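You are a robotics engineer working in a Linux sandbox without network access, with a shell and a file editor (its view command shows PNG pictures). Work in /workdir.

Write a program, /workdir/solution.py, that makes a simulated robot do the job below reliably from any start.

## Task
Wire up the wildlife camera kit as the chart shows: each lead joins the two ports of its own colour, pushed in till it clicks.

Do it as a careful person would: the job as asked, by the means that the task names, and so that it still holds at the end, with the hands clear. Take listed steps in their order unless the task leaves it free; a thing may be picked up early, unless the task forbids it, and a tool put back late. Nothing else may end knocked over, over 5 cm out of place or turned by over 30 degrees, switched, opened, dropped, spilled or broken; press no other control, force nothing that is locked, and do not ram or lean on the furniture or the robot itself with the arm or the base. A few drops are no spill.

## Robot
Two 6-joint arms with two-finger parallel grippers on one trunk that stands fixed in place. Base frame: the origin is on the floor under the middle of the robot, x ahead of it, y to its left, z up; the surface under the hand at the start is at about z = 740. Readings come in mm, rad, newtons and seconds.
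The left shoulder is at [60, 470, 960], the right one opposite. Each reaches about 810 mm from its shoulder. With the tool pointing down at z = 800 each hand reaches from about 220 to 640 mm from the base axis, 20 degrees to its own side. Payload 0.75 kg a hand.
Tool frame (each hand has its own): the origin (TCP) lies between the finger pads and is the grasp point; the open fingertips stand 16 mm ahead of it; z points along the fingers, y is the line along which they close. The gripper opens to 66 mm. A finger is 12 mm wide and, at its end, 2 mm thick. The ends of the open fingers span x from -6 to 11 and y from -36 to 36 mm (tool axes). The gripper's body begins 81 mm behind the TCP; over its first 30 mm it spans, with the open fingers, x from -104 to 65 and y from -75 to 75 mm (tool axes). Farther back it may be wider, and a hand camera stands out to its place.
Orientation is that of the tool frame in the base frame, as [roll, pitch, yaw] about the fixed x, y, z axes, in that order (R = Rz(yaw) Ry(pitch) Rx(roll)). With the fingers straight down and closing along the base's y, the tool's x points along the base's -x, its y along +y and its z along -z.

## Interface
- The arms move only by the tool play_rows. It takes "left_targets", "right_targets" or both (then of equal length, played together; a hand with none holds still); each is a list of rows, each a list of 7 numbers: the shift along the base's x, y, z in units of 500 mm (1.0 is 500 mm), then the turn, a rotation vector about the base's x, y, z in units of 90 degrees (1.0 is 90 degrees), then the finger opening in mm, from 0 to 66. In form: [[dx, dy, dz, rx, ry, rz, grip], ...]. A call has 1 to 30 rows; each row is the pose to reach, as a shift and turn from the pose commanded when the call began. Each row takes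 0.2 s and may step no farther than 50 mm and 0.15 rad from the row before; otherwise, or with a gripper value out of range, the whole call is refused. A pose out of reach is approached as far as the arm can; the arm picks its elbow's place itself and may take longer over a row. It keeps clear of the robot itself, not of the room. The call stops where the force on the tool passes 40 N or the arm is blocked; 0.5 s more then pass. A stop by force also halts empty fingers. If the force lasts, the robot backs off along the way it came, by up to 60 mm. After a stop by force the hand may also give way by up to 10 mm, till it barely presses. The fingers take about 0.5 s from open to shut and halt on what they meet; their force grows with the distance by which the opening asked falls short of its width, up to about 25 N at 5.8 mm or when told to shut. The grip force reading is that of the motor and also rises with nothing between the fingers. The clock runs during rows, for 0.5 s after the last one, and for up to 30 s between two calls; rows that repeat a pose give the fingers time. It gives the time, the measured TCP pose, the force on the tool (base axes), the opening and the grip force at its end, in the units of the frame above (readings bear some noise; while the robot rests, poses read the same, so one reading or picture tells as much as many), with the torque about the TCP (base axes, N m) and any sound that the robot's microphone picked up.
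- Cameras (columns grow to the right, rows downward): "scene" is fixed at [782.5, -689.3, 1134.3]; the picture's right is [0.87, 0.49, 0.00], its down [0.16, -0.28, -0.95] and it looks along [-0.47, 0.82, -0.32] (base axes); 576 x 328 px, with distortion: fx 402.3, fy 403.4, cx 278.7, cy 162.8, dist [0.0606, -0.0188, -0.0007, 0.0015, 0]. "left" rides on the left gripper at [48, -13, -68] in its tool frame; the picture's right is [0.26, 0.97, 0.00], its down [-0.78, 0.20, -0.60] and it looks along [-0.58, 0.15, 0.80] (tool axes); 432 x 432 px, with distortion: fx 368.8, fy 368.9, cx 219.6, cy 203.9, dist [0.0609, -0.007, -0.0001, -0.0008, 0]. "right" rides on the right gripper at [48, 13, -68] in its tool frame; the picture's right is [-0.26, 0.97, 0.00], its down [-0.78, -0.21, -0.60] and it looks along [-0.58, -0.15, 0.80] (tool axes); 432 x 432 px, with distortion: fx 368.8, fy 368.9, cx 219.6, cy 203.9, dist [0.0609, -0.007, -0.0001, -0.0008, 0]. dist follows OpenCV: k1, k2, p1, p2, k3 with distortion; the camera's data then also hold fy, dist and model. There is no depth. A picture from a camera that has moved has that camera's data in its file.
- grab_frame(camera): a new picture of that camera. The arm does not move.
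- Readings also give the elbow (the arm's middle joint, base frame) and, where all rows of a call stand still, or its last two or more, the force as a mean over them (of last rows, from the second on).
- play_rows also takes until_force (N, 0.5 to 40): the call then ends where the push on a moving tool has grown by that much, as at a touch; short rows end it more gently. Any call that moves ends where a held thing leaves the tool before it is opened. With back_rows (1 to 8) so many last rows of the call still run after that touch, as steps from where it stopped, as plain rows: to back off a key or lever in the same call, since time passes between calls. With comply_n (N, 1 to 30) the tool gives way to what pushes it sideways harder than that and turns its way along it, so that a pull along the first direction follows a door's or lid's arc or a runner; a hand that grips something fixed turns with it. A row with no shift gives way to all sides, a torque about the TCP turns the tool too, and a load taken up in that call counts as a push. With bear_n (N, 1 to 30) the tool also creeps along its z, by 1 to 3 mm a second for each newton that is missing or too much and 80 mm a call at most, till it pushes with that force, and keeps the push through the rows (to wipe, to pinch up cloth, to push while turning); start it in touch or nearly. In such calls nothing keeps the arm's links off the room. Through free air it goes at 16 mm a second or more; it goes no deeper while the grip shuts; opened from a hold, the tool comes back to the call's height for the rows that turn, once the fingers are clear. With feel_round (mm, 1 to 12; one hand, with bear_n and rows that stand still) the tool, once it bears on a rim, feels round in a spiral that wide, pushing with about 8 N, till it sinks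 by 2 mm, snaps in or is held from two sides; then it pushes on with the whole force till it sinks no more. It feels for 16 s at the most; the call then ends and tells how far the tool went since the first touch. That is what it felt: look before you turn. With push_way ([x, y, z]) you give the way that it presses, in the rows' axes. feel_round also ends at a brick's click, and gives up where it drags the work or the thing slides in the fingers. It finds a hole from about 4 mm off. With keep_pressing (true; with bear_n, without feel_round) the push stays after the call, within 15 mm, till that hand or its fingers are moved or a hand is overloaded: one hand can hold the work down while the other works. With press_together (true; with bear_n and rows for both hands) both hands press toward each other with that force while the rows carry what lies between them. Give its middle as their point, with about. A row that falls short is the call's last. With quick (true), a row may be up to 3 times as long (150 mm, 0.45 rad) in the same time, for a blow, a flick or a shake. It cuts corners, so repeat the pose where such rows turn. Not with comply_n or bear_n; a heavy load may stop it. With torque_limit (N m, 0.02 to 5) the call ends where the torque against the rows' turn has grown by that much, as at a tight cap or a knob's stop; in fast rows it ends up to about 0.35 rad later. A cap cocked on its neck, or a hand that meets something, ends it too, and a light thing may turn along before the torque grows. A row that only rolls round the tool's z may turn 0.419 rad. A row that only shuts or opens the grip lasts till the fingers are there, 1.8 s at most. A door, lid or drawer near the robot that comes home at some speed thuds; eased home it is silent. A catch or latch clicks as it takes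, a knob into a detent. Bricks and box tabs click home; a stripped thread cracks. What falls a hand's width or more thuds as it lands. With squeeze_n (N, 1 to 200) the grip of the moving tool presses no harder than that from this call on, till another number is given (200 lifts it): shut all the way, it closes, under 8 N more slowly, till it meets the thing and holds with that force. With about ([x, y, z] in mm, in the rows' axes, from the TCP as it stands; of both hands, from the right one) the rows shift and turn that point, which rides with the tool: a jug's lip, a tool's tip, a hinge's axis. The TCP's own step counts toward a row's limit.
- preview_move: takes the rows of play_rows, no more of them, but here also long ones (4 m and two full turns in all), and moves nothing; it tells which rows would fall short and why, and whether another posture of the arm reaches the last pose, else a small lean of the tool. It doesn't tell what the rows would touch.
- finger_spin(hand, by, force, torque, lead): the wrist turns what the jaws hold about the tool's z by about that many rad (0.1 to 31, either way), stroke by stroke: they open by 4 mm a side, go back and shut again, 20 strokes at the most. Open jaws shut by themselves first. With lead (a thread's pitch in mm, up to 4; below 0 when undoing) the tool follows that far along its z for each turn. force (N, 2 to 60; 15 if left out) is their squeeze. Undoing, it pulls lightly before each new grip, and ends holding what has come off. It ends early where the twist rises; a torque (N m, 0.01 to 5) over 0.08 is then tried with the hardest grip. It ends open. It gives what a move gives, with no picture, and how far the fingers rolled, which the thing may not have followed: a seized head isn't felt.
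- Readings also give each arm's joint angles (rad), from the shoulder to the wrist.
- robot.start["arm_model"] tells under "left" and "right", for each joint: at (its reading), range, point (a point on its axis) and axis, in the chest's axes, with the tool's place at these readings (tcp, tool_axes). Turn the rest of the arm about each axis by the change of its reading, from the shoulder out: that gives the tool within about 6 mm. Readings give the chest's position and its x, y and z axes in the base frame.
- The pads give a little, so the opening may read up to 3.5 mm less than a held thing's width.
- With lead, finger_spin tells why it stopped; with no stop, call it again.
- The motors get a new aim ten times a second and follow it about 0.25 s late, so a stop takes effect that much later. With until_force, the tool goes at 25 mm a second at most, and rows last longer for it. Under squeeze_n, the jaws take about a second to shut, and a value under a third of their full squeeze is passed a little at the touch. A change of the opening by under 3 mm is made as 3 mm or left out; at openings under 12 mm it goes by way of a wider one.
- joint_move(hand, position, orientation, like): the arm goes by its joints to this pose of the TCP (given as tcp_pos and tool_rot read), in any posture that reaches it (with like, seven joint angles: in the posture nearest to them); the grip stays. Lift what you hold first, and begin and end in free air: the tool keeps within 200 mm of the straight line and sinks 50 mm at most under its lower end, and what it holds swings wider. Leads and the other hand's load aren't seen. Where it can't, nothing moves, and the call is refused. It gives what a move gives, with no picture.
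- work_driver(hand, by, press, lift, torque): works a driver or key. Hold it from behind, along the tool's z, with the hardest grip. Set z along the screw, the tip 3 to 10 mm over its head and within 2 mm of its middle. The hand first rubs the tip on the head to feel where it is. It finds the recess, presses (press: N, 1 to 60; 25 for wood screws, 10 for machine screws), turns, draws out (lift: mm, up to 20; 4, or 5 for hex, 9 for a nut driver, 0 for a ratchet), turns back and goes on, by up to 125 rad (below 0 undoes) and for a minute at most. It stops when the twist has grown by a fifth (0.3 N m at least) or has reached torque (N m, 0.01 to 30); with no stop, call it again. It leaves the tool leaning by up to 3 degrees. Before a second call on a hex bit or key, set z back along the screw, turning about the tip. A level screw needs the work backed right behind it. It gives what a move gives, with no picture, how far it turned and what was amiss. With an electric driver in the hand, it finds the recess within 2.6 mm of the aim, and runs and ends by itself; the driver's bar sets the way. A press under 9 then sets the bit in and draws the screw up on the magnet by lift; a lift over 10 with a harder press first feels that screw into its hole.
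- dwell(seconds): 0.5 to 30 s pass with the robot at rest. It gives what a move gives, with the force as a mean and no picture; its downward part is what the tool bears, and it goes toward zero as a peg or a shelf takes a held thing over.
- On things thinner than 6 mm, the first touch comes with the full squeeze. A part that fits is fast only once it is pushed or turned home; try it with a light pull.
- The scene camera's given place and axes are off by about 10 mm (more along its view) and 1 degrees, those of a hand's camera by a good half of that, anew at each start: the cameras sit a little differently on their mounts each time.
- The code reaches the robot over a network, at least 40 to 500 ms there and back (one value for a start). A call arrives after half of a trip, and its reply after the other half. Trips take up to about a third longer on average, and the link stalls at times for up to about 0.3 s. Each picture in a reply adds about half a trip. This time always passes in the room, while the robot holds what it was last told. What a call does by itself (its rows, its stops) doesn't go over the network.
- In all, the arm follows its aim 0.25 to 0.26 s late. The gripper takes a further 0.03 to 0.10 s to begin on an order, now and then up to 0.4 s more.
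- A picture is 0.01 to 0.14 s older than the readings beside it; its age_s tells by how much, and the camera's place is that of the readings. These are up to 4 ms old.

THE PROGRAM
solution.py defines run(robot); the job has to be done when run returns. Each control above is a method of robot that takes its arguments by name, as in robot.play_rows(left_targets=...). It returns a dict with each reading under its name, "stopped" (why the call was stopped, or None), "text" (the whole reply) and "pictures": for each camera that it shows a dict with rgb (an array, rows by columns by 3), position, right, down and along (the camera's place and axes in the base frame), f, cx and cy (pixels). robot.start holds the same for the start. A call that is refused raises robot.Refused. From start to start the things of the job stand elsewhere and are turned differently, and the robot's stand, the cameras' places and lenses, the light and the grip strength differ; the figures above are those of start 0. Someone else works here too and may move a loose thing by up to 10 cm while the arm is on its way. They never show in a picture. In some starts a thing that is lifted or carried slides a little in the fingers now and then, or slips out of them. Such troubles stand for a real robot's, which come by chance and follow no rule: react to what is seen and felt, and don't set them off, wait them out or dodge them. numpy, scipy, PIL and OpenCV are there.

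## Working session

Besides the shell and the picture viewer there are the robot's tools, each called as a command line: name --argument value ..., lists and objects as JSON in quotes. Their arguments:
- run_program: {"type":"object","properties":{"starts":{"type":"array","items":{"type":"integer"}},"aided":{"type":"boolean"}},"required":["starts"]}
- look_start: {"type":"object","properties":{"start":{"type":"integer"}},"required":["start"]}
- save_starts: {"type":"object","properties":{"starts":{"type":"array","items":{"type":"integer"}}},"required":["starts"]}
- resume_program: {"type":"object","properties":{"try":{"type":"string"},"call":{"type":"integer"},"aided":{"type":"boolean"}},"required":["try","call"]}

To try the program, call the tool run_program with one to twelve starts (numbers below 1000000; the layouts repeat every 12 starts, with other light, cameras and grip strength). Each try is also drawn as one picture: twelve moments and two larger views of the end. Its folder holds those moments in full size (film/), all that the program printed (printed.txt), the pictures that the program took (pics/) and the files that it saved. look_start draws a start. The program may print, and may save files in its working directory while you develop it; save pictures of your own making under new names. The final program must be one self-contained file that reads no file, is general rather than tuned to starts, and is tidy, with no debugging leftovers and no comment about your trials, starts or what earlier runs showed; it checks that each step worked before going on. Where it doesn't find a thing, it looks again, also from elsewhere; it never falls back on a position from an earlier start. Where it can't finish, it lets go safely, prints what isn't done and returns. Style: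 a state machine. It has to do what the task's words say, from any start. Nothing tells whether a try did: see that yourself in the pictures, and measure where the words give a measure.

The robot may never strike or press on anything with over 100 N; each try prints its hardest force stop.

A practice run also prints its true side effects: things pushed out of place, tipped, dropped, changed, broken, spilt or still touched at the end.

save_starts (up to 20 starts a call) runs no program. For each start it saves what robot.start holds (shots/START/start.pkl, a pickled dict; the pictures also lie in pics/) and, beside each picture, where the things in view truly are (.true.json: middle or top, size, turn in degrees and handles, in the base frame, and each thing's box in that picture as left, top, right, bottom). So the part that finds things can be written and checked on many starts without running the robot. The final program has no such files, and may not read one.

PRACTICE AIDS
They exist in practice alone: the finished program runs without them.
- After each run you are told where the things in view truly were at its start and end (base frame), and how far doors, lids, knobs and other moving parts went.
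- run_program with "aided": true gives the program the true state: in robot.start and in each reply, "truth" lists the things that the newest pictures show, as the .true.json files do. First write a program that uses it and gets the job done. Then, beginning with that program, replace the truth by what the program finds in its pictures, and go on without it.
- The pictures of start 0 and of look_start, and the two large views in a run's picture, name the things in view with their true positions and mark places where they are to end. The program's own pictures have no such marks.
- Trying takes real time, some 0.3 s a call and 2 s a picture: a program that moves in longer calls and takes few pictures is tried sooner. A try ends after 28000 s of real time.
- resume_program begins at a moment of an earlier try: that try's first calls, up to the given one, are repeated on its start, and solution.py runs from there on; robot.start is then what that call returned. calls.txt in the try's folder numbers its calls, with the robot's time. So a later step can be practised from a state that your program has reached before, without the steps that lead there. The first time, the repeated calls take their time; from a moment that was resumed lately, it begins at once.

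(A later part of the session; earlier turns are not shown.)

```bash
cd /workdir; cat src/60_job.py | tail -n +331
```

```text
    def choose(self):
        """Decides on the next step for the first lead that is not done."""
        todo = [colour for colour in self.order if self.tries[colour] < TRIES_PER_LEAD
                and not all(port.clicked for port in self.site.ports_of(colour))]
        if not todo and self.inspections < 3:
            self.doubted, self.inspections = self.site.row, self.inspections + 1
        if self.doubted:
            return self.inspect
        if not todo:
            return self.park
        self.colour = colour = min(todo, key=lambda colour: self.tries[colour] // 8)
        self.tries[colour] += 1
        self.port = self.mouth = self.plan = None
        self.room = Room(self.site)
        for port in self.site.ports_of(colour):
            if port.plug and not port.clicked:
                self.plan = self.planner.regrip(port)
                if not self.plan:
                    raise Setback(f"no hand can get at the {colour} plug in its port")
                return self.regrip
        return self.examine

    def examine(self):
        """Finds the loose ends of the lead at work and decides what to do with which."""
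        self.search()
        self.lead, ports = self.lead_planner(), self.open_ports(self.colour)
        plugs = sorted(self.plugs[self.colour], key=lambda plug: -self.site.frame.local(plug.p)[1])
        if len(plugs) == 2:
            pairs = list(itertools.permutations(End(plug, [port]) for plug, port in zip(plugs, ports)))
        else:
            pairs = [(End(plug, ports), None) for plug in plugs]
        least, chosen = math.inf, None
        for state, cost, make_plan in ((self.take_up, 0.0, self.lead.take_up), (self.shift, 2.5, self.lead.shift),
                                       (self.tow, 3.5, self.lead.tow)):
            cost += 2.5 * self.used[self.colour, state.__name__]
            for pair in pairs:
                plan = cost < least and make_plan(*pair, least - cost)
                if plan:
                    least, chosen, self.plan = cost + plan.cost, state, plan
        if not chosen:
            chosen, self.plan = self.tow, self.tow_blindly(ports)
        self.used[self.colour, chosen.__name__] += 1
        return chosen

    def lead_planner(self):
        others = [colour for colour in COLOURS if colour != self.colour]
        clutter = [self.cables[colour] for colour in others]
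        clutter += [plug(grid(range(-14, 15, 2), (-5, 0, 5), [0])) for colour in others for plug in self.plugs[colour]]
        return LeadPlanner(self.planner, self.colour, self.cables[self.colour], np.concatenate(clutter), self.failures)

    def tow_blindly(self, ports):
        """A plan to tow the far stretch of a cable whose plug is out of sight or out of reach."""
        for spot in self.table_spots(ports[0].p):
            self.scan(spot)
        self.lead, cable = self.lead_planner(), self.cables[self.colour]
        for end in cable[np.argsort(-distance(cable, ports[0].p))][:600:100]:
            plug = pointing(end, 2 * end - cable[distance(cable, end) < 25].mean(0))
            plan = self.lead.tow(End(plug, ports), None, math.inf, sure=False)
            if plan:
                return plan
        raise Setback(f"no hand can get at the {self.colour} lead")

    def search(self):
        """Looks for the loose plugs of the lead at work, first where they are likely to be."""
        self.lose_track()
        ports, hints = self.site.ports_of(self.colour), list(self.hints[self.colour])
        for port in ports:
            if port.plug:
                reach = SPAN[self.colour] - 60
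                hints = [port.p + (hint - port.p) * min(1, reach / distance(hint, port.p)) for hint in hints]
        for spot in hints + self.table_spots((hints + [ports[0].p])[0]):
            self.scan(spot)
            if len(self.plugs[self.colour]) == len(self.open_ports(self.colour)):
                break

    def take_up(self):
        self.port = self.plan.goal
        self.lift()
        return self.carry

    def carry(self):
        """Brings the plug before its port and measures both."""
        view = self.check_hold()
        self.entry = self.planner.entry(self.hand, self.port, self.held)
        if not self.entry:
            raise Setback(f"held like this, the {self.colour} plug cannot reach its port")
        self.mouth, before = self.site.pose_of(self.port), self.held
        for stand in self.stands(view):
            self.carry_to(stand)
            self.hand.settle(stand, 2.5)
            seen = self.sight_port(self.check_hold(), 2.0)
            if np.linalg.norm(before.way_to(self.held) * [1, 1, 1, 50, 50, 50]) > 5:
                return self.carry
            if seen:
                return self.enter
        raise Setback(f"the {self.colour} port is not in sight")

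    def enter(self):
        """Creeps up to the hole and tries till the pin is in it."""
        hand, axis = self.hand, self.mouth.R[:, 0]
        for aim in AIMS:
            hand.go(self.tool_at(-7, *aim))
            hand.settle(self.tool_at(-4.5, *aim), 1.2)
            self.sight_port(hand.look(), 0.8)
            for depth in (-3, -1.5):
                hand.go(self.tool_at(depth, *aim))
            for depth in (1, 3.5):
                hand.go(self.tool_at(depth, *aim), free=False)
            for force in (1, 2.5, 4, 6, 8):
                if self.tip[0] > SURELY_IN or distance(self.tip[1:], aim) > 3.5:
                    break
                hand.press(self.tool_at(self.tip[0] + 2, *aim), self.mouth.p, force * axis)
            self.check_width()
            if self.tip[0] > SURELY_IN:
                self.mouth = self.mouth.stepped([0, *self.tip[1:]])
                return self.push
            hand.go(self.tool_at(-6, *self.tip[1:]), free=False)
            if aim in AIMS[1::3]:
                for stand in self.stands(self.check_hold())[:1]:
                    hand.settle(stand, 2.5)
                    self.sight_port(self.check_hold(), 1.5)
        raise Setback(f"the {self.colour} pin does not find its hole")

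    def push(self):
        """Pushes along the pin till it clicks: rocking where it jams, and harder where it is tight."""
        hand, pin, force, stalls = self.hand, PIN[self.colour], 2.0, 0
        rock, rocks = np.zeros(2), list(ROCKS)
        self.room, hand.clicked = Room(self.site, self.port), False
        while not hand.clicked and stalls < 4 and self.tip[0] < pin + 4:
            depth, across, up = self.tip
            self.port.plug = entering(self.colour, min(depth, pin), self.entry.roll)
            goal = self.tool_at(depth + (4 if force < 6 else 2), across / 2, up / 2, rock)
            if pin - 3 > depth > holding_depth(self.colour) and self.room.margin_at(hand, goal, 0) < LEAST_MARGIN:
                break
            if self.port.bottomed and depth > pin - 2.5 and force > 20:
                hand.clicked = True  # it has stayed home, so it cannot click again
                break
            stopped = hand.press(goal, self.mouth.p, force * self.mouth.R[:, 0])
            self.check_width()
            if self.tip[0] - depth > 1.0:
                continue
            if force > 6 and rocks and depth < holding_depth(self.colour):
                rock = rocks.pop(0)
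                force += 0.5
            elif stopped or force >= MOST_PUSH or np.linalg.norm(hand.force) > 37:
                rock, stalls = ROCKS[stalls] / 2, stalls + 1
            else:
                force = min(force + 2.5, MOST_PUSH)
        return self.release

    def release(self):
        port, hand = self.port, self.hand
        hand.relax()
        depth = self.tip[0]
        port.clicked = hand.clicked and depth > PIN[self.colour] - 4
        port.bottomed |= port.clicked or depth > PIN[self.colour] - 1.5
        port.plug = entering(self.colour, PIN[self.colour] if port.clicked else depth, self.entry.roll)
        self.planner = PortPlanner(self.site, self.hands)
        if port.clicked:
            self.used.clear()
        self.let_go()
        return self.choose

    def regrip(self):
        """Takes a new hold of a plug that is part way in."""
        self.port = port = self.plan.goal
        self.room = Room(self.site, port)
        try:
            self.grasp(self.sight_plugged)
        except Setback:
            self.doubted = [port]
            raise
        # The plug is in line with its port, so the port's axis is where the hand has the plug.
        mouth = self.site.pose_of(port)
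        plug = mouth.inverse() @ self.hand.pose @ self.held
        self.mouth, self.entry = mouth.stepped([0, *plug.p[1:]]), Entry(roll_of(plug), 0.0, 0.0)
        return self.push

    def shift(self):
        """Puts a plug down in a place from which it can be taken to its port."""
        self.lift()
        self.set_down(self.plan.goal)
        return self.leave

    def tow(self):
        """Pinches the cable behind a plug that cannot be grasped, and draws it to a better place."""
        hand, piece, grip, goal = self.plan[:4]
        self.travel(hand, hover_pose(piece @ grip), opening_for(grip, CABLE_GAP))
        for height in (HOVER, 20):
            hand.settle(hover_pose(piece @ grip, height), 2)
            piece = track_cable(hand.look(), self.colour, piece)
            if piece is None:
                raise Setback(f"the {self.colour} cable is not where it was seen")
            if self.room.margin_at(hand, piece @ grip, hand.opening) < 0:
                raise Setback(f"there is no room to pinch the {self.colour} cable")
        self.touch_down(piece @ grip)
        hand.grip(0)
        hand.go(hand.chain.within_reach(hover_pose(hand.pose, 20)))
        if not 1.2 < hand.width < opening_for(grip, 5):
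            raise Setback(f"the fingers did not get the {self.colour} cable alone")
        self.room = Room(self.site, tether=self.plan.tether)
        tool = goal @ squared(grip)
        hand.follow(self.room.route(hand, hand.chain.within_reach(tool.moved(25 * UP + 15 * goal.R[:, 0]))))
        hand.go(tool.moved(5 * UP), free=False)
        return self.leave

    def leave(self):
        """Lets go of a lead that has been moved."""
        self.lose_track([self.plan.goal.p])
        self.used[self.colour, "take_up"] = 0
        self.let_go()
        return self.choose

    def touch_down(self, tool):
        """Lowers the open fingers in small steps till their tips rest on the table."""
        hand = self.hand
        hand.go(tool.moved(12 * UP))
        for height in range(5, -10, -2):
            hand.go(tool.moved(height * UP), free=height > 3)
            if hand.pose.p[2] - tool.p[2] - height > 2:
                break
        hand.press(hand.pose.moved(-1.2 * UP), hand.pose.p, np.zeros(3))

    # ---- states: troubles and the end

    def recover(self):
        """Lets go of whatever the hand has, in its port or on the table."""
        hand = self.hand
        self.failures += [self.plan] if self.plan else []
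        if self.held is not None and 11 < hand.width < 19:
            if self.mouth and self.tip[0] > SURELY_IN and np.linalg.norm(self.tip[1:]) < 5:
                return self.release
            if self.mouth and np.linalg.norm(self.tip) < 12:
                hand.go(self.tool_at(-8, *self.tip[1:]), free=False)
            self.lay_down()
        return self.free_hand

    def lay_down(self):
        """Puts the plug in the hand down where it can be taken anew."""
        plug = self.hand.pose @ self.held
        if plug.p[2] > LYING_Z + 12:
            end = End(righted(plug, 0), [self.port] if self.port else self.open_ports(self.colour))
            lead = self.lead_planner()
            _, place = lead.best_drop(self.hand, self.hand.q, self.held.inverse(), lead.drops(end, None),
                                      lead.tether(), math.inf)
            self.set_down(place or self.room.clearing(end.plug.at_height(LYING_Z)))

    def free_hand(self):
        """Opens the fingers, gets clear, and notes what has to be looked at again."""
        hand = self.hand
        self.lose_track([hand.pose.p] if hand.opening == 0 else [])
        if self.port and self.port.plug and self.port not in self.doubted:
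            self.doubted.append(self.port)
        if hand.opening == 0 or hand.pose.p[2] < CARRY_Z - 15:
            self.let_go()
        return self.choose

    def inspect(self):
        """Looks whether the plugs are in their ports, and how deep."""
        self.room, sound = Room(self.site), True
        while self.doubted:
            port = self.doubted.pop()
            if port.plug:
                self.colour, self.port = port.colour, port
                self.inspect_port(port)
                sound &= port.clicked
        if sound and self.inspections:
            self.inspections = math.inf
        self.planner = PortPlanner(self.site, self.hands)
        return self.choose

    def inspect_port(self, port):
        """A plug counts as drawn out only if none of several views shows it home."""
        mouth, pin, depths = self.site.pose_of(port), PIN[port.colour], []
        for swing in (0.5, -0.5, 0.0):
            view = self.look_at(mouth([-15, 0, 0]), 190, [(self.site.yaw + s, tilt) for tilt in (-0.1, 0.15, 0.4)
                                                          for s in (swing, 0, -swing)])
            if view and any(distance(middle, port.p) < 12 for middle in find_rings(view, port.colour)):
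                port.plug, port.clicked, port.bottomed = None, False, False
                self.lose_track([port.p])
                return
            seen = view and self.sight_plugged(view, mouth @ port.plug, pin)
            if seen:
                plug = mouth.inverse() @ seen
                depths.append((plug([BODY[0] + pin, 0, 0])[0], roll_of(plug)))
                if max(depths)[0] > pin - 3:
                    break
        if depths:
            depth, roll = max(depths)
            port.clicked &= depth > pin - 4.5
            port.plug = entering(port.colour, pin if port.clicked else depth, roll)

    def park(self):
        """Opens the hand at work if it is still shut, and takes it to its rest."""
        if self.hand and self.hand.opening == 0:
            self.hand.grip(BODY_GAP)
        self.use(None)
        return self.report

    def report(self):
        for colour in COLOURS:
            if not (self.site and self.site.complete and all(p.clicked for p in self.site.ports_of(colour))):
                print(f"Not done: the {colour} lead is not plugged in at both ends.")
        return None


def run(robot):
    Job(robot).work()
```

```bash
cd /workdir; cat src/30_hand.py
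```

```text
# -------------------------------------------------------------------------------------- arms

JOINTS = [0, 1, 3, 4, 5, 6]  # the readings hold a seventh, fixed joint
JOINT_STIFFNESS = np.array([72.0, 240.0, 227.0, 78.0, 100.0, 20.0])  # N m per rad
MOST_LAG = 0.125  # of the first joint behind its command; with more the arm counts as blocked
SIDE_PUSH = 0.35  # the share of a push that may go sideways to relieve that joint
HAND_LENGTH = 200.0  # from the wrist to the TCP


class Setback(Exception):
    """A step did not work out."""


class NoWay(Setback):
    """A hand cannot get to a pose; it has not moved."""


class Chain:
    """The kinematics of one arm."""

    def __init__(self, start, side):
        model, chest = start["arm_model"][side], np.round(start["chest position"])
        self.rest = np.array(model["at"])[JOINTS]
        self.points = np.array(model["point"])[JOINTS] + chest
        self.axes = unit(np.array(model["axis"])[JOINTS])
        self.tool = Pose(model["tcp"] + chest, squared_up(np.transpose(model["tool_axes"])))
        self.shoulder = self.points[1]
        self.mirror = -np.sign(self.axes[0, 2])  # the arms' joints turn opposite ways
        # The limits keep off the straight elbow and the straight wrist.
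        self.low, self.high = (np.array(model["range"])[JOINTS] + [0.03, -0.03]).T
        self.low[[2, 4]] = 0.42, 0.26
        stretched = self.pose(np.where(np.arange(6) == 2, self.low, self.rest))
        self.reach = distance(stretched([0, 0, -HAND_LENGTH]), self.shoulder)

    def forward(self, q):
        """The tool's pose, and a point and the direction of each joint's axis."""
        p, R, points, axes = np.zeros(3), np.eye(3), [], []
        for point, axis, angle in zip(self.points, self.axes, q - self.rest):
            points.append(p + R @ point)
            axes.append(R @ axis)
            R = R @ turn(axis * angle)
            p = points[-1] - R @ point
        return Pose(p, R) @ self.tool, np.array(points), np.array(axes)

    def pose(self, q):
        return self.forward(q)[0]

    def jacobian(self, q, point):
        _, points, axes = self.forward(q)
        return np.vstack([np.cross(axes, point - points).T, axes.T])

    def solve(self, pose, q):
        """The joint angles near q that come closest to a pose, and by how much they miss it."""
        weights = np.repeat([1.0, HAND_LENGTH], 3)
        for _ in range(20):
            now = self.pose(q)
            error = now.way_to(pose) * weights
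            if np.linalg.norm(error) < 0.02:
                break
            slope = self.jacobian(q, now.p) * weights[:, None]
            step = np.linalg.solve(slope.T @ slope + 4 * np.eye(6), slope.T @ error)
            q = q + step * min(1.0, 0.5 / np.abs(step).max())
        return q, np.linalg.norm(error)

    def inverse(self, pose, q=None):
        """The joint angles for a pose, near q or in the usual posture; None if there are none."""
        wrist = pose([0, 0, -HAND_LENGTH]) - self.shoulder
        if np.linalg.norm(wrist) > self.reach + 3:
            return None
        if q is None:
            bearing = math.atan2(wrist[1], wrist[0])
            first, last = self.mirror * np.array([-bearing, wrap(pose.heading - bearing)])
            q, miss = self.solve(pose, np.array([first, 0.5, 1.3, 0.0, 1.2, last]))
            q = wrap(q)
        else:
            q, miss = self.solve(pose, q)
        return q if miss < 0.1 and (q > self.low).all() and (q < self.high).all() else None

    def heading(self, q):
        """The tool's heading, unwound: the last joint does not turn all the way round."""
        rough = self.mirror * (q[5] - q[0] + q[3])
        return rough + wrap(self.pose(q).heading - rough)

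    def leeway(self, q):
        """Roughly how far a pose with these joint angles may be off and still be reached."""
        if q is None:
            return -math.inf
        slack = np.r_[np.delete(q - self.low, 2), self.high - q].min()
        return min(self.reach - distance(self.pose(q)([0, 0, -HAND_LENGTH]), self.shoulder), 200 * slack) - 2

    def within_reach(self, pose):
        """The pose, drawn in toward the shoulder as far as it takes to reach it."""
        inward = unit((self.shoulder - pose.p) * [1, 1, 0])
        drawn = (pose.moved(length * inward) for length in range(0, 160, 10))
        return next((near for near in drawn if self.leeway(self.inverse(near)) > 0), pose)

    def route(self, q, goal, stride=25.0):
        """Joint angles from q to a pose, on the straight way if the arm can follow it."""
        origin, end = self.pose(q), self.inverse(goal)
        if end is None:
            return None
        swing = self.heading(end) - self.heading(q)
        lean = turn_of(level(-swing) @ goal.R @ origin.R.T)
        length = max(distance(goal.p, origin.p), 280 * math.hypot(swing, np.linalg.norm(lean)),
                     180 * np.abs(end - q).max(), 1)
        shares = np.linspace(0, 1, math.ceil(length / stride) + 1)[1:]
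        route = [q]
        for t in shares:
            between = Pose(origin.p + t * (goal.p - origin.p), level(t * swing) @ turn(t * lean) @ origin.R)
            route.append(self.inverse(between, route[-1]))
            if route[-1] is None or np.abs(route[-1] - route[-2]).max() > 0.3:
                return [q + share * (end - q) for share in shares]
        return route[1:]

    def lead(self, q, sense):
        """By how much a command must lead each joint against weight and friction."""
        tool, points, axes = self.forward(q)
        masses = ((0.91, points[2]), (0.45, points[4]), (0.85, tool([-8, 0, -95])))
        load = sum(np.cross(at - points[1], -9.81e-3 * mass * UP) @ axes[1] for mass, at in masses)
        sag = np.array([0, -5 - 1.7 * load, -8.5, 0, 0, 0])
        friction = np.array([2.5, 3.5 + 1.4 * abs(load), 7, 2, 2.5, 2.5])
        return (sag + friction * sense) / 1000

    def strain(self, q, point, force):
        """By how much a command must lead each of the soft joints to push at a point."""
        return self.jacobian(q, point)[:3].T @ force / (1000 * JOINT_STIFFNESS)

    def most_push(self, point, way):
        """The hardest level push that the first joint allows at a point."""
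        arm = (point - self.points[0]) * [1, 1, 0]
        lever = abs(np.cross(arm, way)[2]) - SIDE_PUSH * abs(arm @ way)
        return 1000 * JOINT_STIFFNESS[0] * MOST_LAG / max(lever, 1)


class Hand:
    """One arm with its gripper and camera. Its poses are calibrated ones, not the readings."""

    def __init__(self, robot, side):
        self.robot, self.side = robot, side
        self.chain = Chain(robot.start, side)
        self.opening = 66.0
        self.offsets = np.zeros(6)  # true minus read joint angles
        self.mount_error = np.zeros(6)
        self.bloom = 0.25
        self.clicked = False
        self.take(robot.start)
        self.aim = self.read_pose  # the pose last commanded
        self.read_mount = self.read_pose.inverse() @ View(robot.start["pictures"][side]).pose
        self.sense = np.zeros(6)  # the way in which each joint moved last
        self.trim = np.zeros(6)  # the lead that the joints need beyond the model's
        self.in_step = False  # whether the commanded pose is known exactly

    def listen(self, reply):
        self.clicked |= any(sound in str(reply.get("heard")) for sound in ("snap", "click"))

    def take(self, reply):
        def read(name):
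            return np.array(reply[f"{self.side}_{name}"], float)

        self.read_pose = Pose(read("tcp_pos"), Rotation.from_euler("xyz", read("tool_rot")).as_matrix())
        self.read_q = self.chain.solve(self.read_pose, read("joint angles")[JOINTS])[0]
        self.force, self.width = read("contact_force"), float(read("width"))
        self.listen(reply)

    @property
    def q(self):
        return self.read_q + self.offsets

    @property
    def pose(self):
        return self.chain.pose(self.q)

    @property
    def mount(self):
        return self.read_mount.moved(self.mount_error[:3], self.mount_error[3:])

    def place(self, view):
        """Gives a view of this hand's camera its calibrated pose."""
        view.tool = self.chain.pose(view.read_q + self.offsets)
        view.pose, view.bloom = view.tool @ self.mount, self.bloom

    def look(self):
        reply = self.robot.grab_frame(camera=self.side)
        self.listen(reply)
        view = View(reply["pictures"][self.side])
        view.hand, view.read_q = self, self.read_q
        self.place(view)
        return view

    def send(self, commands):
        """Commands joint angles, as rows of tool poses; tells why the arm stopped, if it did."""
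        aims = [self.aim]
        for command in commands:
            way = aims[-1].way_to(self.chain.pose(command - self.offsets))
            count = math.ceil(max(1, np.linalg.norm(way[:3]) / 48, np.linalg.norm(way[3:]) / 0.14))
            aims += [aims[-1].moved(t * way[:3], t * way[3:]) for t in np.arange(1, count + 1) / count]
        aims = aims[1:] + aims[-1:]
        return next(filter(None, (self.play(aims[k:k + 30]) for k in range(0, len(aims), 30))), None)

    def play(self, aims):
        rows = [[*(self.aim.way_to(aim) / np.repeat([500, math.pi / 2], 3)).tolist(), float(self.opening)]
                for aim in aims]
        return self.note_move(self.robot.play_rows(**{f"{self.side}_targets": rows}), aims[-1])

    def note_move(self, reply, aim):
        self.take(reply)
        self.aim = aim
        if reply["stopped"]:
            # The robot then holds the pose that it has got to, against the weight of the arm.
            self.aim = self.chain.pose(self.read_q + 0.8 * self.chain.lead(self.q, 0))
            self.in_step = False
        return reply["stopped"]

    def follow(self, route, free=True):
        """Moves along joint angles; in free air it learns by how much each joint trails."""
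        last, commands = self.q, []
        self.trim *= math.exp(-np.abs(route[-1] - last).max() / 0.3)
        for q in route:
            self.sense = np.where(np.abs(q - last) > 0.0012, np.sign(q - last), self.sense)
            commands.append(q + self.chain.lead(q, self.sense) + self.trim)
            last = q
        stopped = self.send(commands)
        if stopped:
            raise Setback(f"the {self.side} hand was stopped: {stopped}")
        if free:
            self.trim = np.clip(self.trim + 0.55 * np.clip(last - self.q, -0.015, 0.015), -0.03, 0.03)

    def go(self, goal, free=True):
        route = self.chain.route(self.q, goal)
        if route is None:
            raise NoWay(f"the {self.side} hand cannot reach its goal")
        self.follow(route, free)

    def settle(self, goal, tolerance):
        """Goes to a pose in free air, and again while it comes to rest off it."""
        for _ in range(4):
            self.go(goal)
            if distance(self.pose.p, goal.p) < tolerance:
                break

    def press(self, goal, point, force):
        """Leans toward a pose close by while pushing at a point; tells why it stopped, if it did."""
        now, q = self.q, self.chain.solve(goal, self.q)[0]
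        self.sense = np.clip((q - now) / 0.002, -1, 1)
        lag = q - now + self.chain.lead(q, self.sense) + self.trim + self.chain.strain(q, point, force)
        if abs(lag[0]) > MOST_LAG:
            aside = self.chain.strain(q, point, SIDE_PUSH * np.cross(UP, force))
            lag -= aside * np.clip((lag[0] - math.copysign(MOST_LAG, lag[0])) / aside[0], -1, 1)
            lag[0] = np.clip(lag[0], -MOST_LAG, MOST_LAG)
        return self.send([now + lag])

    def relax(self):
        self.press(self.pose, self.pose.p, np.zeros(3))

    def grip(self, opening):
        self.opening = opening
        self.play([self.aim] * 3)

    def swing_to(self, goal):
        """Goes to a pose in free air by its joints, which also makes the commanded pose known."""
        q = self.chain.inverse(goal) - self.offsets
        aim = self.chain.pose(q)
        reply = self.robot.joint_move(hand=self.side, position=aim.p.tolist(),
                                      orientation=Rotation.from_matrix(aim.R).as_euler("xyz").tolist(),
                                      like=np.insert(q, 2, 0.0).tolist())
        self.in_step = True
        self.trim = np.zeros(6)
        self.note_move(reply, aim)
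```

```bash
cd /workdir; cat src/55_plans.py
```

```text
# ---------------------------------------------------------------------------------- planning

PAD = np.array([3.0, 0.0, 9.0])  # where the fingers bear on a plug, in the tool frame
TIP_HEIGHT = 3.0  # of the fingertips over the underside of a plug
BODY_GAP = 25.0  # between the fingers as they come down over a plug
CABLE_GAP = 17.0  # and over a cable
HOVER = 42.0
LEAST_MARGIN = 2.0
STIFF_LENGTH = 70.0  # a plug this near to where its cable is held turns with the fingers
MOST_PUSH = 30.0  # N
TAIL = grid((-25, -33), (-3, 3), [0])  # the boot and the stiff end of the cable

# Ways of holding a plug to push it in: the fingers' tilt, their place along the body, the cost.
GRIPS = sorted(((math.radians(tilt), along, cost + 0.06 * abs(along + 3))
                for tilt, cost in ((20, 0), (10, 0.3), (30, 0.5), (0, 0.9), (39, 1.6), (46, 2.6))
                for along in (-3, -8, 3, 9)), key=lambda grip: grip[2])
# By how much the hand may be rolled and skewed against a lying plug, which the fingers then set square.
TWISTS = np.radians(((0, 0), (8, 0), (-8, 0), (0, 14), (0, -14), (16, 0), (-16, 0)))
# Ways of entering a port: the roll about the pin, the slant of the first touch, and the cost.
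ENTRIES = sorted(((math.radians(roll), math.radians(slant), 0.04 * abs(roll) + 0.1 * abs(slant))
                  for roll in range(-45, 46, 15) for slant in (0, 15, -15)), key=lambda entry: entry[2])

Entry = namedtuple("Entry", "roll slant cost")
End = namedtuple("End", "plug ports")  # a loose plug and the ports that it may go to
# The handle is the frame of a plug or of a stretch of cable, and the grip is the tool in that
# frame. The goal is a port, or the pose in which the handle is to be put down.
Plan = namedtuple("Plan", "hand handle grip goal cost tether", defaults=[None])


def opening_for(grip, gap):
    """The opening that leaves this gap across a handle, which may lie askew between the fingers."""
    skew = abs(grip.R[0, 1])
    return (gap + 10 * skew) / math.sqrt(1 - skew ** 2)


def fingertips(grip, gap):
    half = opening_for(grip, gap) / 2
    return grip(grid((-1.3, 8.6), (-half, half), [16]))


@functools.lru_cache(maxsize=None)
def grip_pose(tilt, along, roll=0.0, skew=0.0, height=TIP_HEIGHT):
    """The tool in the frame of a plug that it grips."""
    tool = Pose(R=turn([roll, 0, 0]) @ tool_axes(skew, tilt))
    lowest = height - 6 * abs(roll) - BODY[2]
    return tool.moved([along - tool(PAD)[0], -tool(PAD)[1], lowest - fingertips(tool, BODY_GAP)[:, 2].min()])


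def pinch_pose(tilt, skew):
    """The tool in the frame of a stretch of cable, with its fingertips on the table."""
    tool = Pose(R=tool_axes(skew, tilt))
    tips = fingertips(tool, CABLE_GAP)
    return tool.moved([*-tips.mean(0)[:2], TABLE_Z - CABLE_Z - tips[:, 2].min()])


def squared(grip):
    """A grip after the shut fingers have set the plug or the cable square between them."""
    along, across = unit(grip.R[0] * [1, 0, 1]), [0, np.sign(grip.R[1, 1]), 0]
    return Pose(grip.inverse().p * [1, 0, 1], np.column_stack([along, across, np.cross(along, across)])).inverse()


@functools.lru_cache(maxsize=None)
def loose_grips(by_cable):
    """The grips for merely moving a lead, each with its cost, the cheapest first."""
    grips = []
    for tilt, half in grid(np.radians((0, 15, -15, 30, -30, 42)), (0, math.pi)):
        cost = abs(tilt - 0.1) + half / 10
        if by_cable:
            grips += [(cost + 1.3 * abs(skew), pinch_pose(tilt, half + skew))
                      for skew in np.radians((0, 25, -25, 45, -45, 60, -60))]
        else:
            grips += [(cost + 4 * abs(roll) + 2.5 * abs(skew) + abs(along + 2) / 20 + (height - TIP_HEIGHT) / 3,
                       grip_pose(tilt, along, roll, half + skew, height))
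                      for roll, skew in np.radians(grid((0, 10, -10, 20, -20), (0, 14, -14, 28, -28)))
                      for along, height in grid((-2, -8, 4, 10), (TIP_HEIGHT, 7.0))]
    return sorted(grips, key=lambda pair: pair[0])


def hover_pose(tool, height=HOVER):
    return tool.stepped([0, 0, -height])


def entering(colour, depth, roll, slant=0.0):
    """A plug in its port's frame, with the tip that deep; a slant fades as the pin goes in."""
    slant *= np.clip(1 - depth / (0.35 * PIN[colour]), 0, 1)
    return Pose(R=level(slant)).stepped([depth - BODY[0] - PIN[colour], 0, 0], [roll, 0, 0])


def roll_of(plug):
    return math.atan2(plug.R[2, 1], plug.R[2, 2])


def holding_depth(colour):
    """From this depth on a plug stays in its port without the hand."""
    return 0.55 * PIN[colour]


def tightness(margin):
    return math.inf if margin < LEAST_MARGIN else max(0.0, 20 / (margin + 1) - 1.25)


def winding(hand, tool, heading):
    """By how much a lead is turned so far that it loops, between a pose and an unwound heading."""
    return max(0.0, abs(hand.chain.heading(hand.chain.inverse(tool)) - heading) - 2.5)


def cheapest(plans):
    return min(filter(None, plans), key=lambda plan: plan.cost, default=None)


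def trailed(end, spot, length):
    """An end after the point of its lead that is this far from it has been drawn to a spot."""
    if end is None or distance(end.plug.p, spot) < length + 10:
        return end
    return End(pointing(spot, end.plug.p).stepped([length, 0, 0]).at_height(LYING_Z), end.ports)


class PortPlanner:
    """Chooses hands, grips and postures that reach the ports and keep clear of the plugs in them."""

    def __init__(self, site, hands):
        self.site, self.hands = site, hands
        self.room = Room(site)
        self.known_grips = {}

    def stroke(self, room, hand, port, held, depths, roll, slant=0.0):
        """The leeway of a hand at these depths of its plug, up to the first that is too tight."""
        margins = []
        for depth in depths:
            tool = self.site.pose_of(port) @ entering(port.colour, depth, roll, slant) @ held.inverse()
            margins.append(room.leeway(hand, tool, 0, held(TAIL)))
            if margins[-1] < LEAST_MARGIN:
                break
        return margins

    def weakness(self, hand, port):
        """By how much a hand falls short of the hardest push that a port may need."""
        return max(0.0, MOST_PUSH - hand.chain.most_push(port.p, self.site.frame.R[:, 0]))

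    def entry(self, hand, port, held, limit=math.inf):
        """The best way into a port for a plug held like this, or None."""
        best, pin = Entry(None, None, limit), PIN[port.colour]
        for roll, slant, cost in ENTRIES:
            cost += self.weakness(hand, port) / 3
            if cost >= best.cost:
                break
            depths = (-5, 0.35 * pin, holding_depth(port.colour) + 1, pin)
            margins = self.stroke(self.room, hand, port, held, depths, roll, slant)
            # Where the hand has no room to push the plug home, it takes a second grip.
            cost += min(tightness(min(margins)), tightness(min(margins[:3])) + 4)
            if cost < best.cost:
                best = Entry(roll, slant, cost)
        return best if best.cost < limit else None

    def grips_for(self, port):
        """The hands and grips that serve for a port, each with what it costs more than the best."""
        if port not in self.known_grips:
            least, found = math.inf, []
            for (tilt, along, cost), hand in itertools.product(GRIPS, self.hands):
                entry = self.entry(hand, port, grip_pose(tilt, along).inverse(), least + 6 - cost)
                if entry:
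                    found.append((cost + entry.cost, hand, tilt, along))
                    least = min(least, cost + entry.cost)
            self.known_grips[port] = sorted(((cost - least, *grip) for cost, *grip in found),
                                            key=lambda grip: grip[0])
        return self.known_grips[port]

    def grasp_cost(self, hand, handle, grip, gap=BODY_GAP, room=None):
        room, opening = room or self.room, opening_for(grip, gap)
        margin = room.leeway(hand, handle @ grip, opening)
        if margin >= LEAST_MARGIN:
            margin = min(margin, room.leeway(hand, hover_pose(handle @ grip), opening))
        return tightness(margin - 1)

    def regrip(self, port):
        """The best way to take hold of a plug that is part way in, or None."""
        room, pin, plans = Room(self.site, port), PIN[port.colour], []
        depth = port.plug([BODY[0] + pin, 0, 0])[0]
        depths = np.linspace(min(depth, pin), pin, 5)
        rolls = [roll for roll in roll_of(port.plug) + np.radians((0, 90, -90)) if abs(roll) < 1]
        for roll, (tilt, along, cost), hand in itertools.product(rolls, GRIPS, self.hands):
            plug = self.site.pose_of(port) @ entering(port.colour, depth, roll)
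            grip = grip_pose(tilt, along, height=0.0)
            cost += abs(roll) + self.grasp_cost(hand, plug, grip, room=room)
            if cost < math.inf:
                margins = self.stroke(room, hand, port, grip.inverse(), depths, roll)
                clear = [margin for margin in margins if margin >= LEAST_MARGIN]
                if len(clear) > 1:
                    cost += tightness(min(clear)) + 6 * (len(depths) - len(clear)) + self.weakness(hand, port)
                    plans.append(Plan(hand, plug, grip, port, cost))
        return cheapest(plans)


class LeadPlanner:
    """Chooses how to take up a lying lead, or to move it to where that can be done.

    The cost of a plan counts in how hard the loose ends will be to take up afterwards.
    """

    def __init__(self, planner, colour, cable, clutter, failures):
        self.planner, self.site, self.hands = planner, planner.site, planner.hands
        self.colour, self.cable, self.clutter = colour, cable, clutter
        self.failures = failures  # plans that did not work out
        self.burdens = {}
        self.anchor = next((port for port in self.site.ports_of(colour) if port.plug), None)
        middle = self.site.frame.local(np.mean([port.p for port in self.site.row], 0))[1]
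        spots = self.site.frame(grid(np.arange(-62, -171, -27), middle + np.arange(-420, 421, 35), [0]))
        self.spots = spots[spots[:, 0] > PLATE_X + 50]

    def tether(self, length=0.0):
        """What holds back a hand that has the lead at this length from its loose end, if anything."""
        return self.anchor and Tether(self.tail_of(self.anchor), SPAN[self.colour] - 25 - length)

    def tail_of(self, port):
        return self.site.pose_of(port)([-40, 0, 0])

    def sprung_heading(self, port, spot):
        """The heading to which a plug at a spot springs if its other end is in a port."""
        out = self.site.yaw + math.pi
        return out + 1.5 * wrap(pointing(self.tail_of(port), spot).heading - out)

    def grasp_cost(self, hand, handle, grip, gap=BODY_GAP):
        """Counts in whether the like has failed, and whether another lead lies under the fingers."""
        cost, tool = self.planner.grasp_cost(hand, handle, grip, gap), handle @ grip
        if cost == math.inf:
            return cost
        for plan in self.failures:
            way = (plan.handle @ plan.grip).way_to(tool)
            cost += 1.5 * (plan.hand is hand and np.linalg.norm(way / np.repeat([25, 0.22], 3)) < 1)
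        tips = handle(fingertips(grip, gap))
        below = Pose(tips.mean(0), level(tool.heading))
        reach = below.local(tool(grid((-8, 12), [0], [-2])))[:, 0]
        x, y, _ = below.local(self.clutter).T
        under = (x > min(*reach, -5) - 2) & (x < max(*reach, 5) + 2) & (abs(y) < opening_for(grip, gap) / 2 + 4)
        return cost + min(1.0, under.sum() / 8) * (3.5 if tips[:, 2].min() < TABLE_Z + 6 else 1.5)

    def pick(self, end, limit, twists=TWISTS, count=None):
        """The best way to take a lying plug to a port, or None."""
        best = Plan(None, None, None, None, limit)
        for port in end.ports:
            for (cost, hand, tilt, along), twist in itertools.product(self.planner.grips_for(port)[:count], twists):
                cost, grip = cost + 6 * np.abs(twist).sum(), grip_pose(tilt, along, *twist)
                if cost < best.cost:
                    cost += self.grasp_cost(hand, end.plug, grip)
                if cost < best.cost:
                    cost += 2 * winding(hand, end.plug @ grip, self.site.yaw)
                    best = cheapest([best, Plan(hand, end.plug, grip, port, cost)])
        return best if best.hand else None

    def burden(self, end):
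        """How hard it will be to get a plug from where it lies to its port."""
        if end is None:
            return 0.0
        key = (*np.round(end.plug.p), round(end.plug.heading, 2), *end.ports)
        if key not in self.burdens:
            pick = self.pick(end, 5, TWISTS[:1], 8)
            grips = (grip_pose(0, -3, 0, half) for half in (0, math.pi))
            plain = (self.grasp_cost(hand, end.plug, grip) < 1 for grip in grips for hand in self.hands)
            self.burdens[key] = pick.cost if pick else 6.0 if any(plain) else 10.0
        return self.burdens[key]

    def sprung_burden(self, end, port):
        """The same for a plug whose other end is in a port, so that the cable will turn it a little."""
        spring = wrap(self.sprung_heading(port, end.plug.p) - end.plug.heading) / 2
        return np.mean([self.burden(End(end.plug.stepped([0, 0, 0], [0, 0, spring + swing]), end.ports))
                        for swing in (-0.35, 0.35)])

    def take_up(self, end, other, limit):
        """The best way to take one end to its port, or None."""
        cost, port = 0.0, end.ports[0]
        if other:
            # Slack in the springy cable may push the other plug about.
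            cost = max(0, SPAN[self.colour] - distance(port.p, other.plug.p)) / 120
            cost += self.sprung_burden(trailed(other, self.tail_of(port), SPAN[self.colour] - 35), port)
        plan = self.pick(end, limit - cost)
        return plan and plan._replace(cost=plan.cost + cost)

    def holds(self, hand, options, gap, limit):
        """The cheapest few of these (cost, handle, grip, ...) that a hand can take, with their full costs."""
        found = []
        for cost, handle, grip, *rest in options:
            if cost >= (found[2][0] if len(found) > 2 else min(limit, 9)):
                break
            cost += self.grasp_cost(hand, handle, grip, gap)
            if cost < min(limit, 9):
                found = sorted(found + [(cost, handle, grip, *rest)], key=lambda hold: hold[0])
        return found[:3]

    def drops(self, end, other, length=0.0):
        """(cost, handle, end, other end) for places to put down a lead that is held this far from a plug.

        The less its springy cable is bent and pushed together, the better.
        """
        plug, drops = end.plug, []
        root = (other.plug.p if other else self.tail_of(self.anchor) if self.anchor
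                else plug([-SPAN[self.colour], 0, 0]))
        bend = wrap(plug.heading - pointing(root, plug.p).heading)
        for spot in self.spots:
            after = trailed(other, spot, SPAN[self.colour] - length)
            natural = (self.sprung_heading(self.anchor, spot) if self.anchor
                       else pointing(root, spot).heading + bend * (after is other))
            trailing = [wrap(pointing(spot, plug.p).heading - natural)] * int(distance(spot, plug.p) > length + 40)
            for swing in np.radians((0, 30, -30, 60, -60, 100, -100)) if length < STIFF_LENGTH else trailing:
                handle = Pose(spot, level(natural + swing)).at_height(CABLE_Z if length else LYING_Z)
                place = handle.stepped([length, 0, 0]).at_height(LYING_Z)
                depth, (x, y, _) = self.site.frame.local(place.p)[0], np.abs(place.local(self.clutter)).T
                cost = (distance(place.p, plug.p) / 150 + abs(swing) * (2.0 if self.anchor else 0.7)
                        + max(0, distance(root, plug.p) - distance(root, place.p)) / 120
                        + min(2.0, ((x < 32) & (y < 22)).sum() / 20) + max(0, -135 - depth) / 50)
                if depth > -180 and np.linalg.norm(plug.way_to(place) / np.repeat([30, 0.4], 3)) > 1:
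                    drops.append((cost, handle, End(place, end.ports), after))
        return sorted(drops, key=lambda drop: drop[0])

    def best_drop(self, hand, q, grip, drops, tether, limit):
        """The cost and the handle's pose of the best of these drops, for a hand that starts at q."""
        best, heading = (limit, None), hand.chain.heading(q)
        for cost, handle, end, other in drops:
            if cost >= best[0]:
                break
            if tether and distance(handle.p, tether.anchor) > tether.length - 25:
                continue
            cost += self.planner.grasp_cost(hand, handle, grip)
            if cost < best[0] and self.planner.room.gap(end.plug(plug_points(self.colour))) > 15:
                cost += 4 * winding(hand, handle @ grip, heading) + self.burden(other)
                if cost < best[0]:
                    cost += self.sprung_burden(end, self.anchor) if self.anchor else self.burden(end)
                    best = min(best, (cost, handle), key=lambda pair: pair[0])
        return best

    def shift(self, end, other, limit):
        """The best way to take a plug by its body and put it down elsewhere, or None.

        That may also serve to draw the other end out of a bad place.
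        """
        best, drops = Plan(None, None, None, None, limit), self.drops(end, other)
        options = [(cost, end.plug, grip) for cost, grip in loose_grips(False)]
        for hand in self.hands:
            for cost, _, grip in self.holds(hand, options, BODY_GAP, best.cost):
                extra, place = self.best_drop(hand, hand.chain.inverse(end.plug @ grip), squared(grip), drops,
                                              self.tether(), best.cost - cost)
                if place:
                    best = Plan(hand, end.plug, grip, place, cost + extra, self.tether())
        return best if best.hand else None

    def tow(self, end, other, limit, sure=True):
        """The best way to pinch the cable behind a plug and draw it to a better place, or None.

        Unless the plug is sure to be the lead's end, the cable is drawn no farther from its other end.
        """
        best = Plan(None, None, None, None, limit)
        options = sorted(((cost + length / 100, piece, grip, length)
                          for piece, length in list(follow_cable(self.cable, end.plug))[1::2]
                          for cost, grip in loose_grips(True)), key=lambda option: option[0])
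        for hand in self.hands:
            for cost, piece, grip, length in self.holds(hand, options, CABLE_GAP, best.cost):
                tether = self.tether(length)
                if tether:
                    now = distance(piece.p, tether.anchor) + 25
                    tether = Tether(tether.anchor, max(now, tether.length) if sure else now)
                extra, place = self.best_drop(hand, hand.chain.inverse(piece @ grip), squared(grip),
                                              self.drops(end, other, length), tether, best.cost - cost)
                if place:
                    best = Plan(hand, piece, grip, place, cost + extra, tether)
        return best if best.hand else None
```

```bash
cd /workdir; cat dev/full.py dev/wrap.py dev/lg.sh dev/rr.py dev/pics.py build.py; ls runs | tail -14; ls runs/030_start15 | head -20
```

```text
# ---- full job with logging
import os
STATES = 'find_row calibrate overview choose examine shift leave take_up carry enter push release regrip tow recover free_hand inspect park report'.split()
JOB = [None]
LIMITS = dict(setbacks=9, sim=1800, cpu=1200, stop=None)
class Watchdog(Exception): pass
COUNT = [0]
def n(): return JOB[0].robot.n
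def on_state(name):
    def before(job):
        log(f'[{job.robot.n} {job.robot.t:.0f}s] {name}', job.colour or '', job.hand.side if job.hand else '')
        if name in ('choose', 'carry', 'enter', 'recover', 'inspect', 'tow', 'regrip', 'take_up', 'shift'):
            job.next_state = name; job.call = job.robot.n; freeze(job, f'job_{job.robot.n}_{name}.pkl')
        COUNT[0] += name == 'recover'
        if name == 'choose' and (COUNT[0] >= LIMITS['setbacks'] or job.robot.t > LIMITS['sim'] or time.process_time() > LIMITS['cpu']) or name == LIMITS['stop']:
            raise Watchdog
    return before
def after_state(job, r):
    pass
for name in STATES: hook(Job, name, None, on_state(name))
hook(Job, 'calibrate', lambda j, r: report(j))
hook(Job, 'overview', lambda j, r: log('   plugs', {c: [hs(p) for p in v] for c, v in j.plugs.items()}, j.order))
def pick_info(j, r):
    if r.__name__ in ('take_up', 'regrip', 'shift', 'tow'):
        k = j.plan
        log('   plan', r.__name__, j.colour, k.hand.side, hs(k.handle), gs(k.grip), '->', k.goal.p, 'h%.0f' % math.degrees(k.goal.heading) if isinstance(k.goal, Pose) else '', 'cost %.1f' % k.cost, '| plugs', [hs(p) for p in j.plugs[j.colour]])
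hook(Job, 'choose', pick_info); hook(Job, 'examine', pick_info)
hook(Job, 'scan', lambda j, r, aim: log(f'   {n()} scan', np.array(aim), j.hand.side, {c[0]: len(v) for c, v in j.plugs.items()}))
hook(Job, 'grasp', lambda j, r, *a: log(f'   {n()} grasped', ps(j.held), 'w', j.hand.width, 'wanted', ps(j.plan.grip.inverse())))
hook(Job, 'check_hold', lambda j, r: log(f'   {n()} hold', ps(j.held), 'w', j.hand.width))
hook(Job, 'sight_port', lambda j, r, v, s: log(f'   {n()} sight', r, j.site.pose_of(j.port).local(j.mouth.p), 'tip', j.tip))
hook(Job, 'inspect_port', lambda j, r, p: log(f'   {n()} inspected', p.colour, ps(p.plug), p.clicked))
_cable = track_cable
def track_cable(view, colour, guess):
    r = _cable(view, colour, guess); log(f'     {n()} cable', ps(r and guess.inverse() @ r)); return r
hook(Job, 'touch_down', lambda j, r, t: log(f'   {n()} touched', t.local(j.hand.pose.p), 'F', j.hand.force))
hook(Job, 'release', lambda j, r: log(f'   {n()} released', ps(j.port.plug), j.port.clicked))
hook(Job, 'carry', lambda j, r: log('   entry', np.degrees(j.entry[:2]), '%.1f' % j.entry.cost))
def moved(h, r, *a, **k):
    j = JOB[0]
    if j.held is not None and getattr(j, 'mouth', None) is not None and j.port is not None and np.linalg.norm(j.tip) < 45:
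        log(f'     {n()} tip', j.tip, 'F', h.force @ j.mouth.R, 'w', h.width, ('ff %.0f' % np.linalg.norm(a[2])) if len(a) == 3 else '')
hook(Hand, 'go', moved); hook(Hand, 'press', moved)
_track = track_plug
def track_plug(view, colour, guess, *a):
    fit = _track(view, colour, guess, *a)
    log(f'     {n()} track', 'None' if fit is None else f'{ps(guess.inverse() @ fit.pose)} sh {fit.share:.2f} n {len(fit.edges.points)} rms {fit.rms:.2f}')
    return fit
_print = print
def print(*a, **k):
    log('>>', *a)
    if not str(a[0]).startswith('Setback'): _print(*a, **k)
def experiment(robot):
    if os.path.exists('/workdir/dev/RESUME'):
        job = thaw(open('/workdir/dev/RESUME').read().strip(), robot); robot.n = job.call; JOB[0] = job
        first = getattr(job, job.next_state)
        def resume():
            del job.find_row; return first
        job.find_row = resume
    else:
        job = JOB[0] = Job(robot)
    try: job.work()
    except Watchdog: print('watchdog')
    _print('setbacks', COUNT[0])
    job.next_state = 'choose'; job.call = robot.n; freeze(job, 'job.pkl')
# ---- development wrapper
import pickle, time, traceback, sys
np.set_printoptions(suppress=True, precision=1, linewidth=200)
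LOG = []
def log(*a):
    LOG.append(' '.join(str(x) for x in a))
class Recorder:
    def __init__(s, robot):
        s.r = robot; s.start = robot.start; s.Refused = robot.Refused; s.rec = [('start', {}, dict(robot.start))]; s.truth = robot.start.get('truth'); s.n = 0; s.t = 0
    def __getattr__(s, name):
        f = getattr(s.r, name)
        def call(**kw):
            rep = f(**kw); s.n += 1; s.rec.append((name, kw, dict(rep))); s.last = rep; s.t = rep.get('time_s', s.t)
            if rep.get('truth'): s.truth = rep['truth']
            if name != 'preview_move':
                extra = [l for l in rep['text'].split('\n') if l and not l.startswith(('time_s', 'left_', 'right_', 'chest', 'left joints', 'right joints', 'taken', 'stops so far'))]
                if extra and name != 'grab_frame': log(f'  !![{s.n} {name}]', ' | '.join(extra)[:420])
            return rep
        return call
    def save(s): pickle.dump(s.rec, open('rec.pkl', 'wb'))
def report(job):
    site = job.site
    log('yaw %.2f' % math.degrees(site.yaw), ' '.join(f"{p.colour[0]}{p.p}x{p.sightings}" for p in sorted(site.ports, key=lambda p: -site.frame.local(p.p)[1])))
    for h in job.hands: log(h.side, 'off', h.offsets * 1e3, 'mnt', h.mount_error[:3], h.mount_error[3:] * 1e3, 'bloom %.2f' % h.bloom, 'slack', np.sqrt(np.mean([v.slack ** 2 for v in site.views if v.hand is h], 0)) * [1, 1, 1, 1e3, 1e3, 1e3])
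def freeze(job, name):
    class P(pickle.Pickler):
        def persistent_id(s, o):
            if isinstance(o, Recorder): return 'robot'
            if isinstance(o, type) and globals().get(o.__name__) is o and o.__module__ == __name__: return 'cls:' + o.__name__
    with open(name, 'wb') as f: P(f).dump(job)
def thaw(name, robot=None):
    class U(pickle.Unpickler):
        def persistent_load(s, k): return robot if k == 'robot' else globals()[k[4:]]
    return U(open(name, 'rb')).load()
View.__getstate__ = lambda s: {k: v for k, v in s.__dict__.items() if k not in ('rgb', 'hsv')}
def ps(p): return 'None' if p is None else f'{p.p}r{np.degrees(turn_of(p.R))}'
def hs(p): return 'None' if p is None else f'{p.p}h{math.degrees(p.heading):.0f}'
def gs(g):
    roll = math.atan2(g.R[2, 1] * np.sign(g.R[1, 1]), abs(g.R[1, 1])); R = turn([-roll, 0, 0]) @ g.R
    return 't%.0f r%.0f s%.0f a%.0f' % (-math.degrees(math.asin(R[2, 0])), math.degrees(roll), math.degrees(heading_of(R)), g(PAD)[0])
def hook(cls, name, after, before=None):
    f = getattr(cls, name)
    @functools.wraps(f)
    def g(s, *a, **k):
        if before: before(s, *a, **k)
        r = f(s, *a, **k)
        if after: after(s, r, *a, **k)
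        return r
    setattr(cls, name, g)
def run(robot):
    robot = Recorder(robot); t = time.time()
    try: experiment(robot)
    except Exception: traceback.print_exc(file=sys.stdout, limit=-4)
    robot.save(); print('calls', robot.n, 'sim %.0f real %.0f s' % (robot.t, time.time() - t), 'cpu %.0f' % time.process_time())
    open('log.txt', 'w').write('\n'.join(LOG) + '\n')
#!/bin/bash
# lg.sh RUN FROM TO : compact log between calls
python3 - "$@" <<'PY'
import sys,re,glob
d=glob.glob('/workdir/runs/'+sys.argv[1]+'*')[0]; a,b=int(sys.argv[2]),int(sys.argv[3]); skip=sys.argv[4] if len(sys.argv)>4 else 'scan'
n=0
for l in open(d+'/log.txt'):
    m=re.match(r'\s*(?:!!)?\[?(\d+) ',l)
    if m: n=int(m.group(1))
    l=re.sub(r'\|? ?stops so far: \d+(, the hardest at \d+ N)?( \|)?','',l.rstrip())
    if re.match(r'\s*!!\[\d+ \w+\]\s*$',l) or re.search(skip,l): continue
    l=l.replace('; the commanded pose is now the measured one','').replace(' (the readings are from after the stop)','').replace('the force on the tool passed its limit','limit')
    if a<=n<=b: print(re.sub(r' +',' ',l).replace('[ ','[').replace(' ]',']').replace('. ',' ').replace('.]',']').replace(' w 13.9','')[:230])
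PY
import sys,glob,pickle,numpy as np
np.set_printoptions(suppress=True,precision=1,linewidth=200)
# rr.py RUN FROM TO [off]: readings of the moving hand
d=glob.glob('/workdir/runs/'+sys.argv[1]+'*')[0]; rec=pickle.load(open(d+'/rec.pkl','rb')); off=int(sys.argv[4]) if len(sys.argv)>4 else 0
for i in range(int(sys.argv[2]),int(sys.argv[3])+1):
    n,kw,r=rec[i-off]
    if n=='grab_frame': print(i,'pic',kw['camera']); continue
    s=kw.get('hand') or ('left' if 'left_targets' in kw else 'right')
    rows=kw.get(s+'_targets',[])
    print(i,s[0],len(rows),np.array(r[s+'_tcp_pos']),'F',np.array(r[s+'_contact_force']),'w',r[s+'_width'],r.get('heard') or '',(r['stopped'] or '')[:60])
import sys,glob,pickle
from PIL import Image,ImageDraw
# pics.py RUN COLS SIZE calls... [crop=x0,y0,x1,y1]
d=glob.glob('/workdir/runs/'+sys.argv[1]+'*')[0]; cols,size=int(sys.argv[2]),int(sys.argv[3])
rec=pickle.load(open(d+'/rec.pkl','rb')); crop=None; calls=[]; off=0
for a in sys.argv[4:]:
    if a.startswith('crop='): crop=tuple(map(int,a[5:].split(',')))
    elif a.startswith('off='): off=int(a[4:])
    else: calls.append(int(a))
W=Image.new('RGB',(size*cols,size*((len(calls)+cols-1)//cols)))
for i,c in enumerate(calls):
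    n,kw,r=rec[c-off]; im=Image.fromarray(r['pictures'][kw['camera']]['rgb'][...,:3]).rotate(180)
    if crop: im=im.crop(crop)
    im=im.resize((size,size),Image.LANCZOS); ImageDraw.Draw(im).text((3,3),f"{c} {kw['camera']}",fill=(255,0,255)); W.paste(im,((i%cols)*size,(i//cols)*size))
W.save('/tmp/a.png')
import sys,glob
parts=sorted(glob.glob('/workdir/src/*.py'))+(['/workdir/dev/wrap.py','/workdir/dev/'+sys.argv[1]+'.py'] if len(sys.argv)>1 else [])
open('/workdir/solution.py','w').write(''.join(open(p).read() for p in parts).rstrip()+'\n')
026_start2
027_start5
028_start2
028_start5
029_start0
029_start2
029_start3
029_start6
030_start13
030_start15
030_start16
030_start19
030_start20
030_start22
calls.txt
film
film.png
job.pkl
job_102_enter.pkl
job_128_choose.pkl
job_130_take_up.pkl
job_139_carry.pkl
job_143_enter.pkl
job_171_choose.pkl
job_177_shift.pkl
job_196_choose.pkl
job_202_tow.pkl
job_222_choose.pkl
job_228_take_up.pkl
job_237_carry.pkl
job_241_enter.pkl
job_266_choose.pkl
job_268_take_up.pkl
job_281_carry.pkl
```

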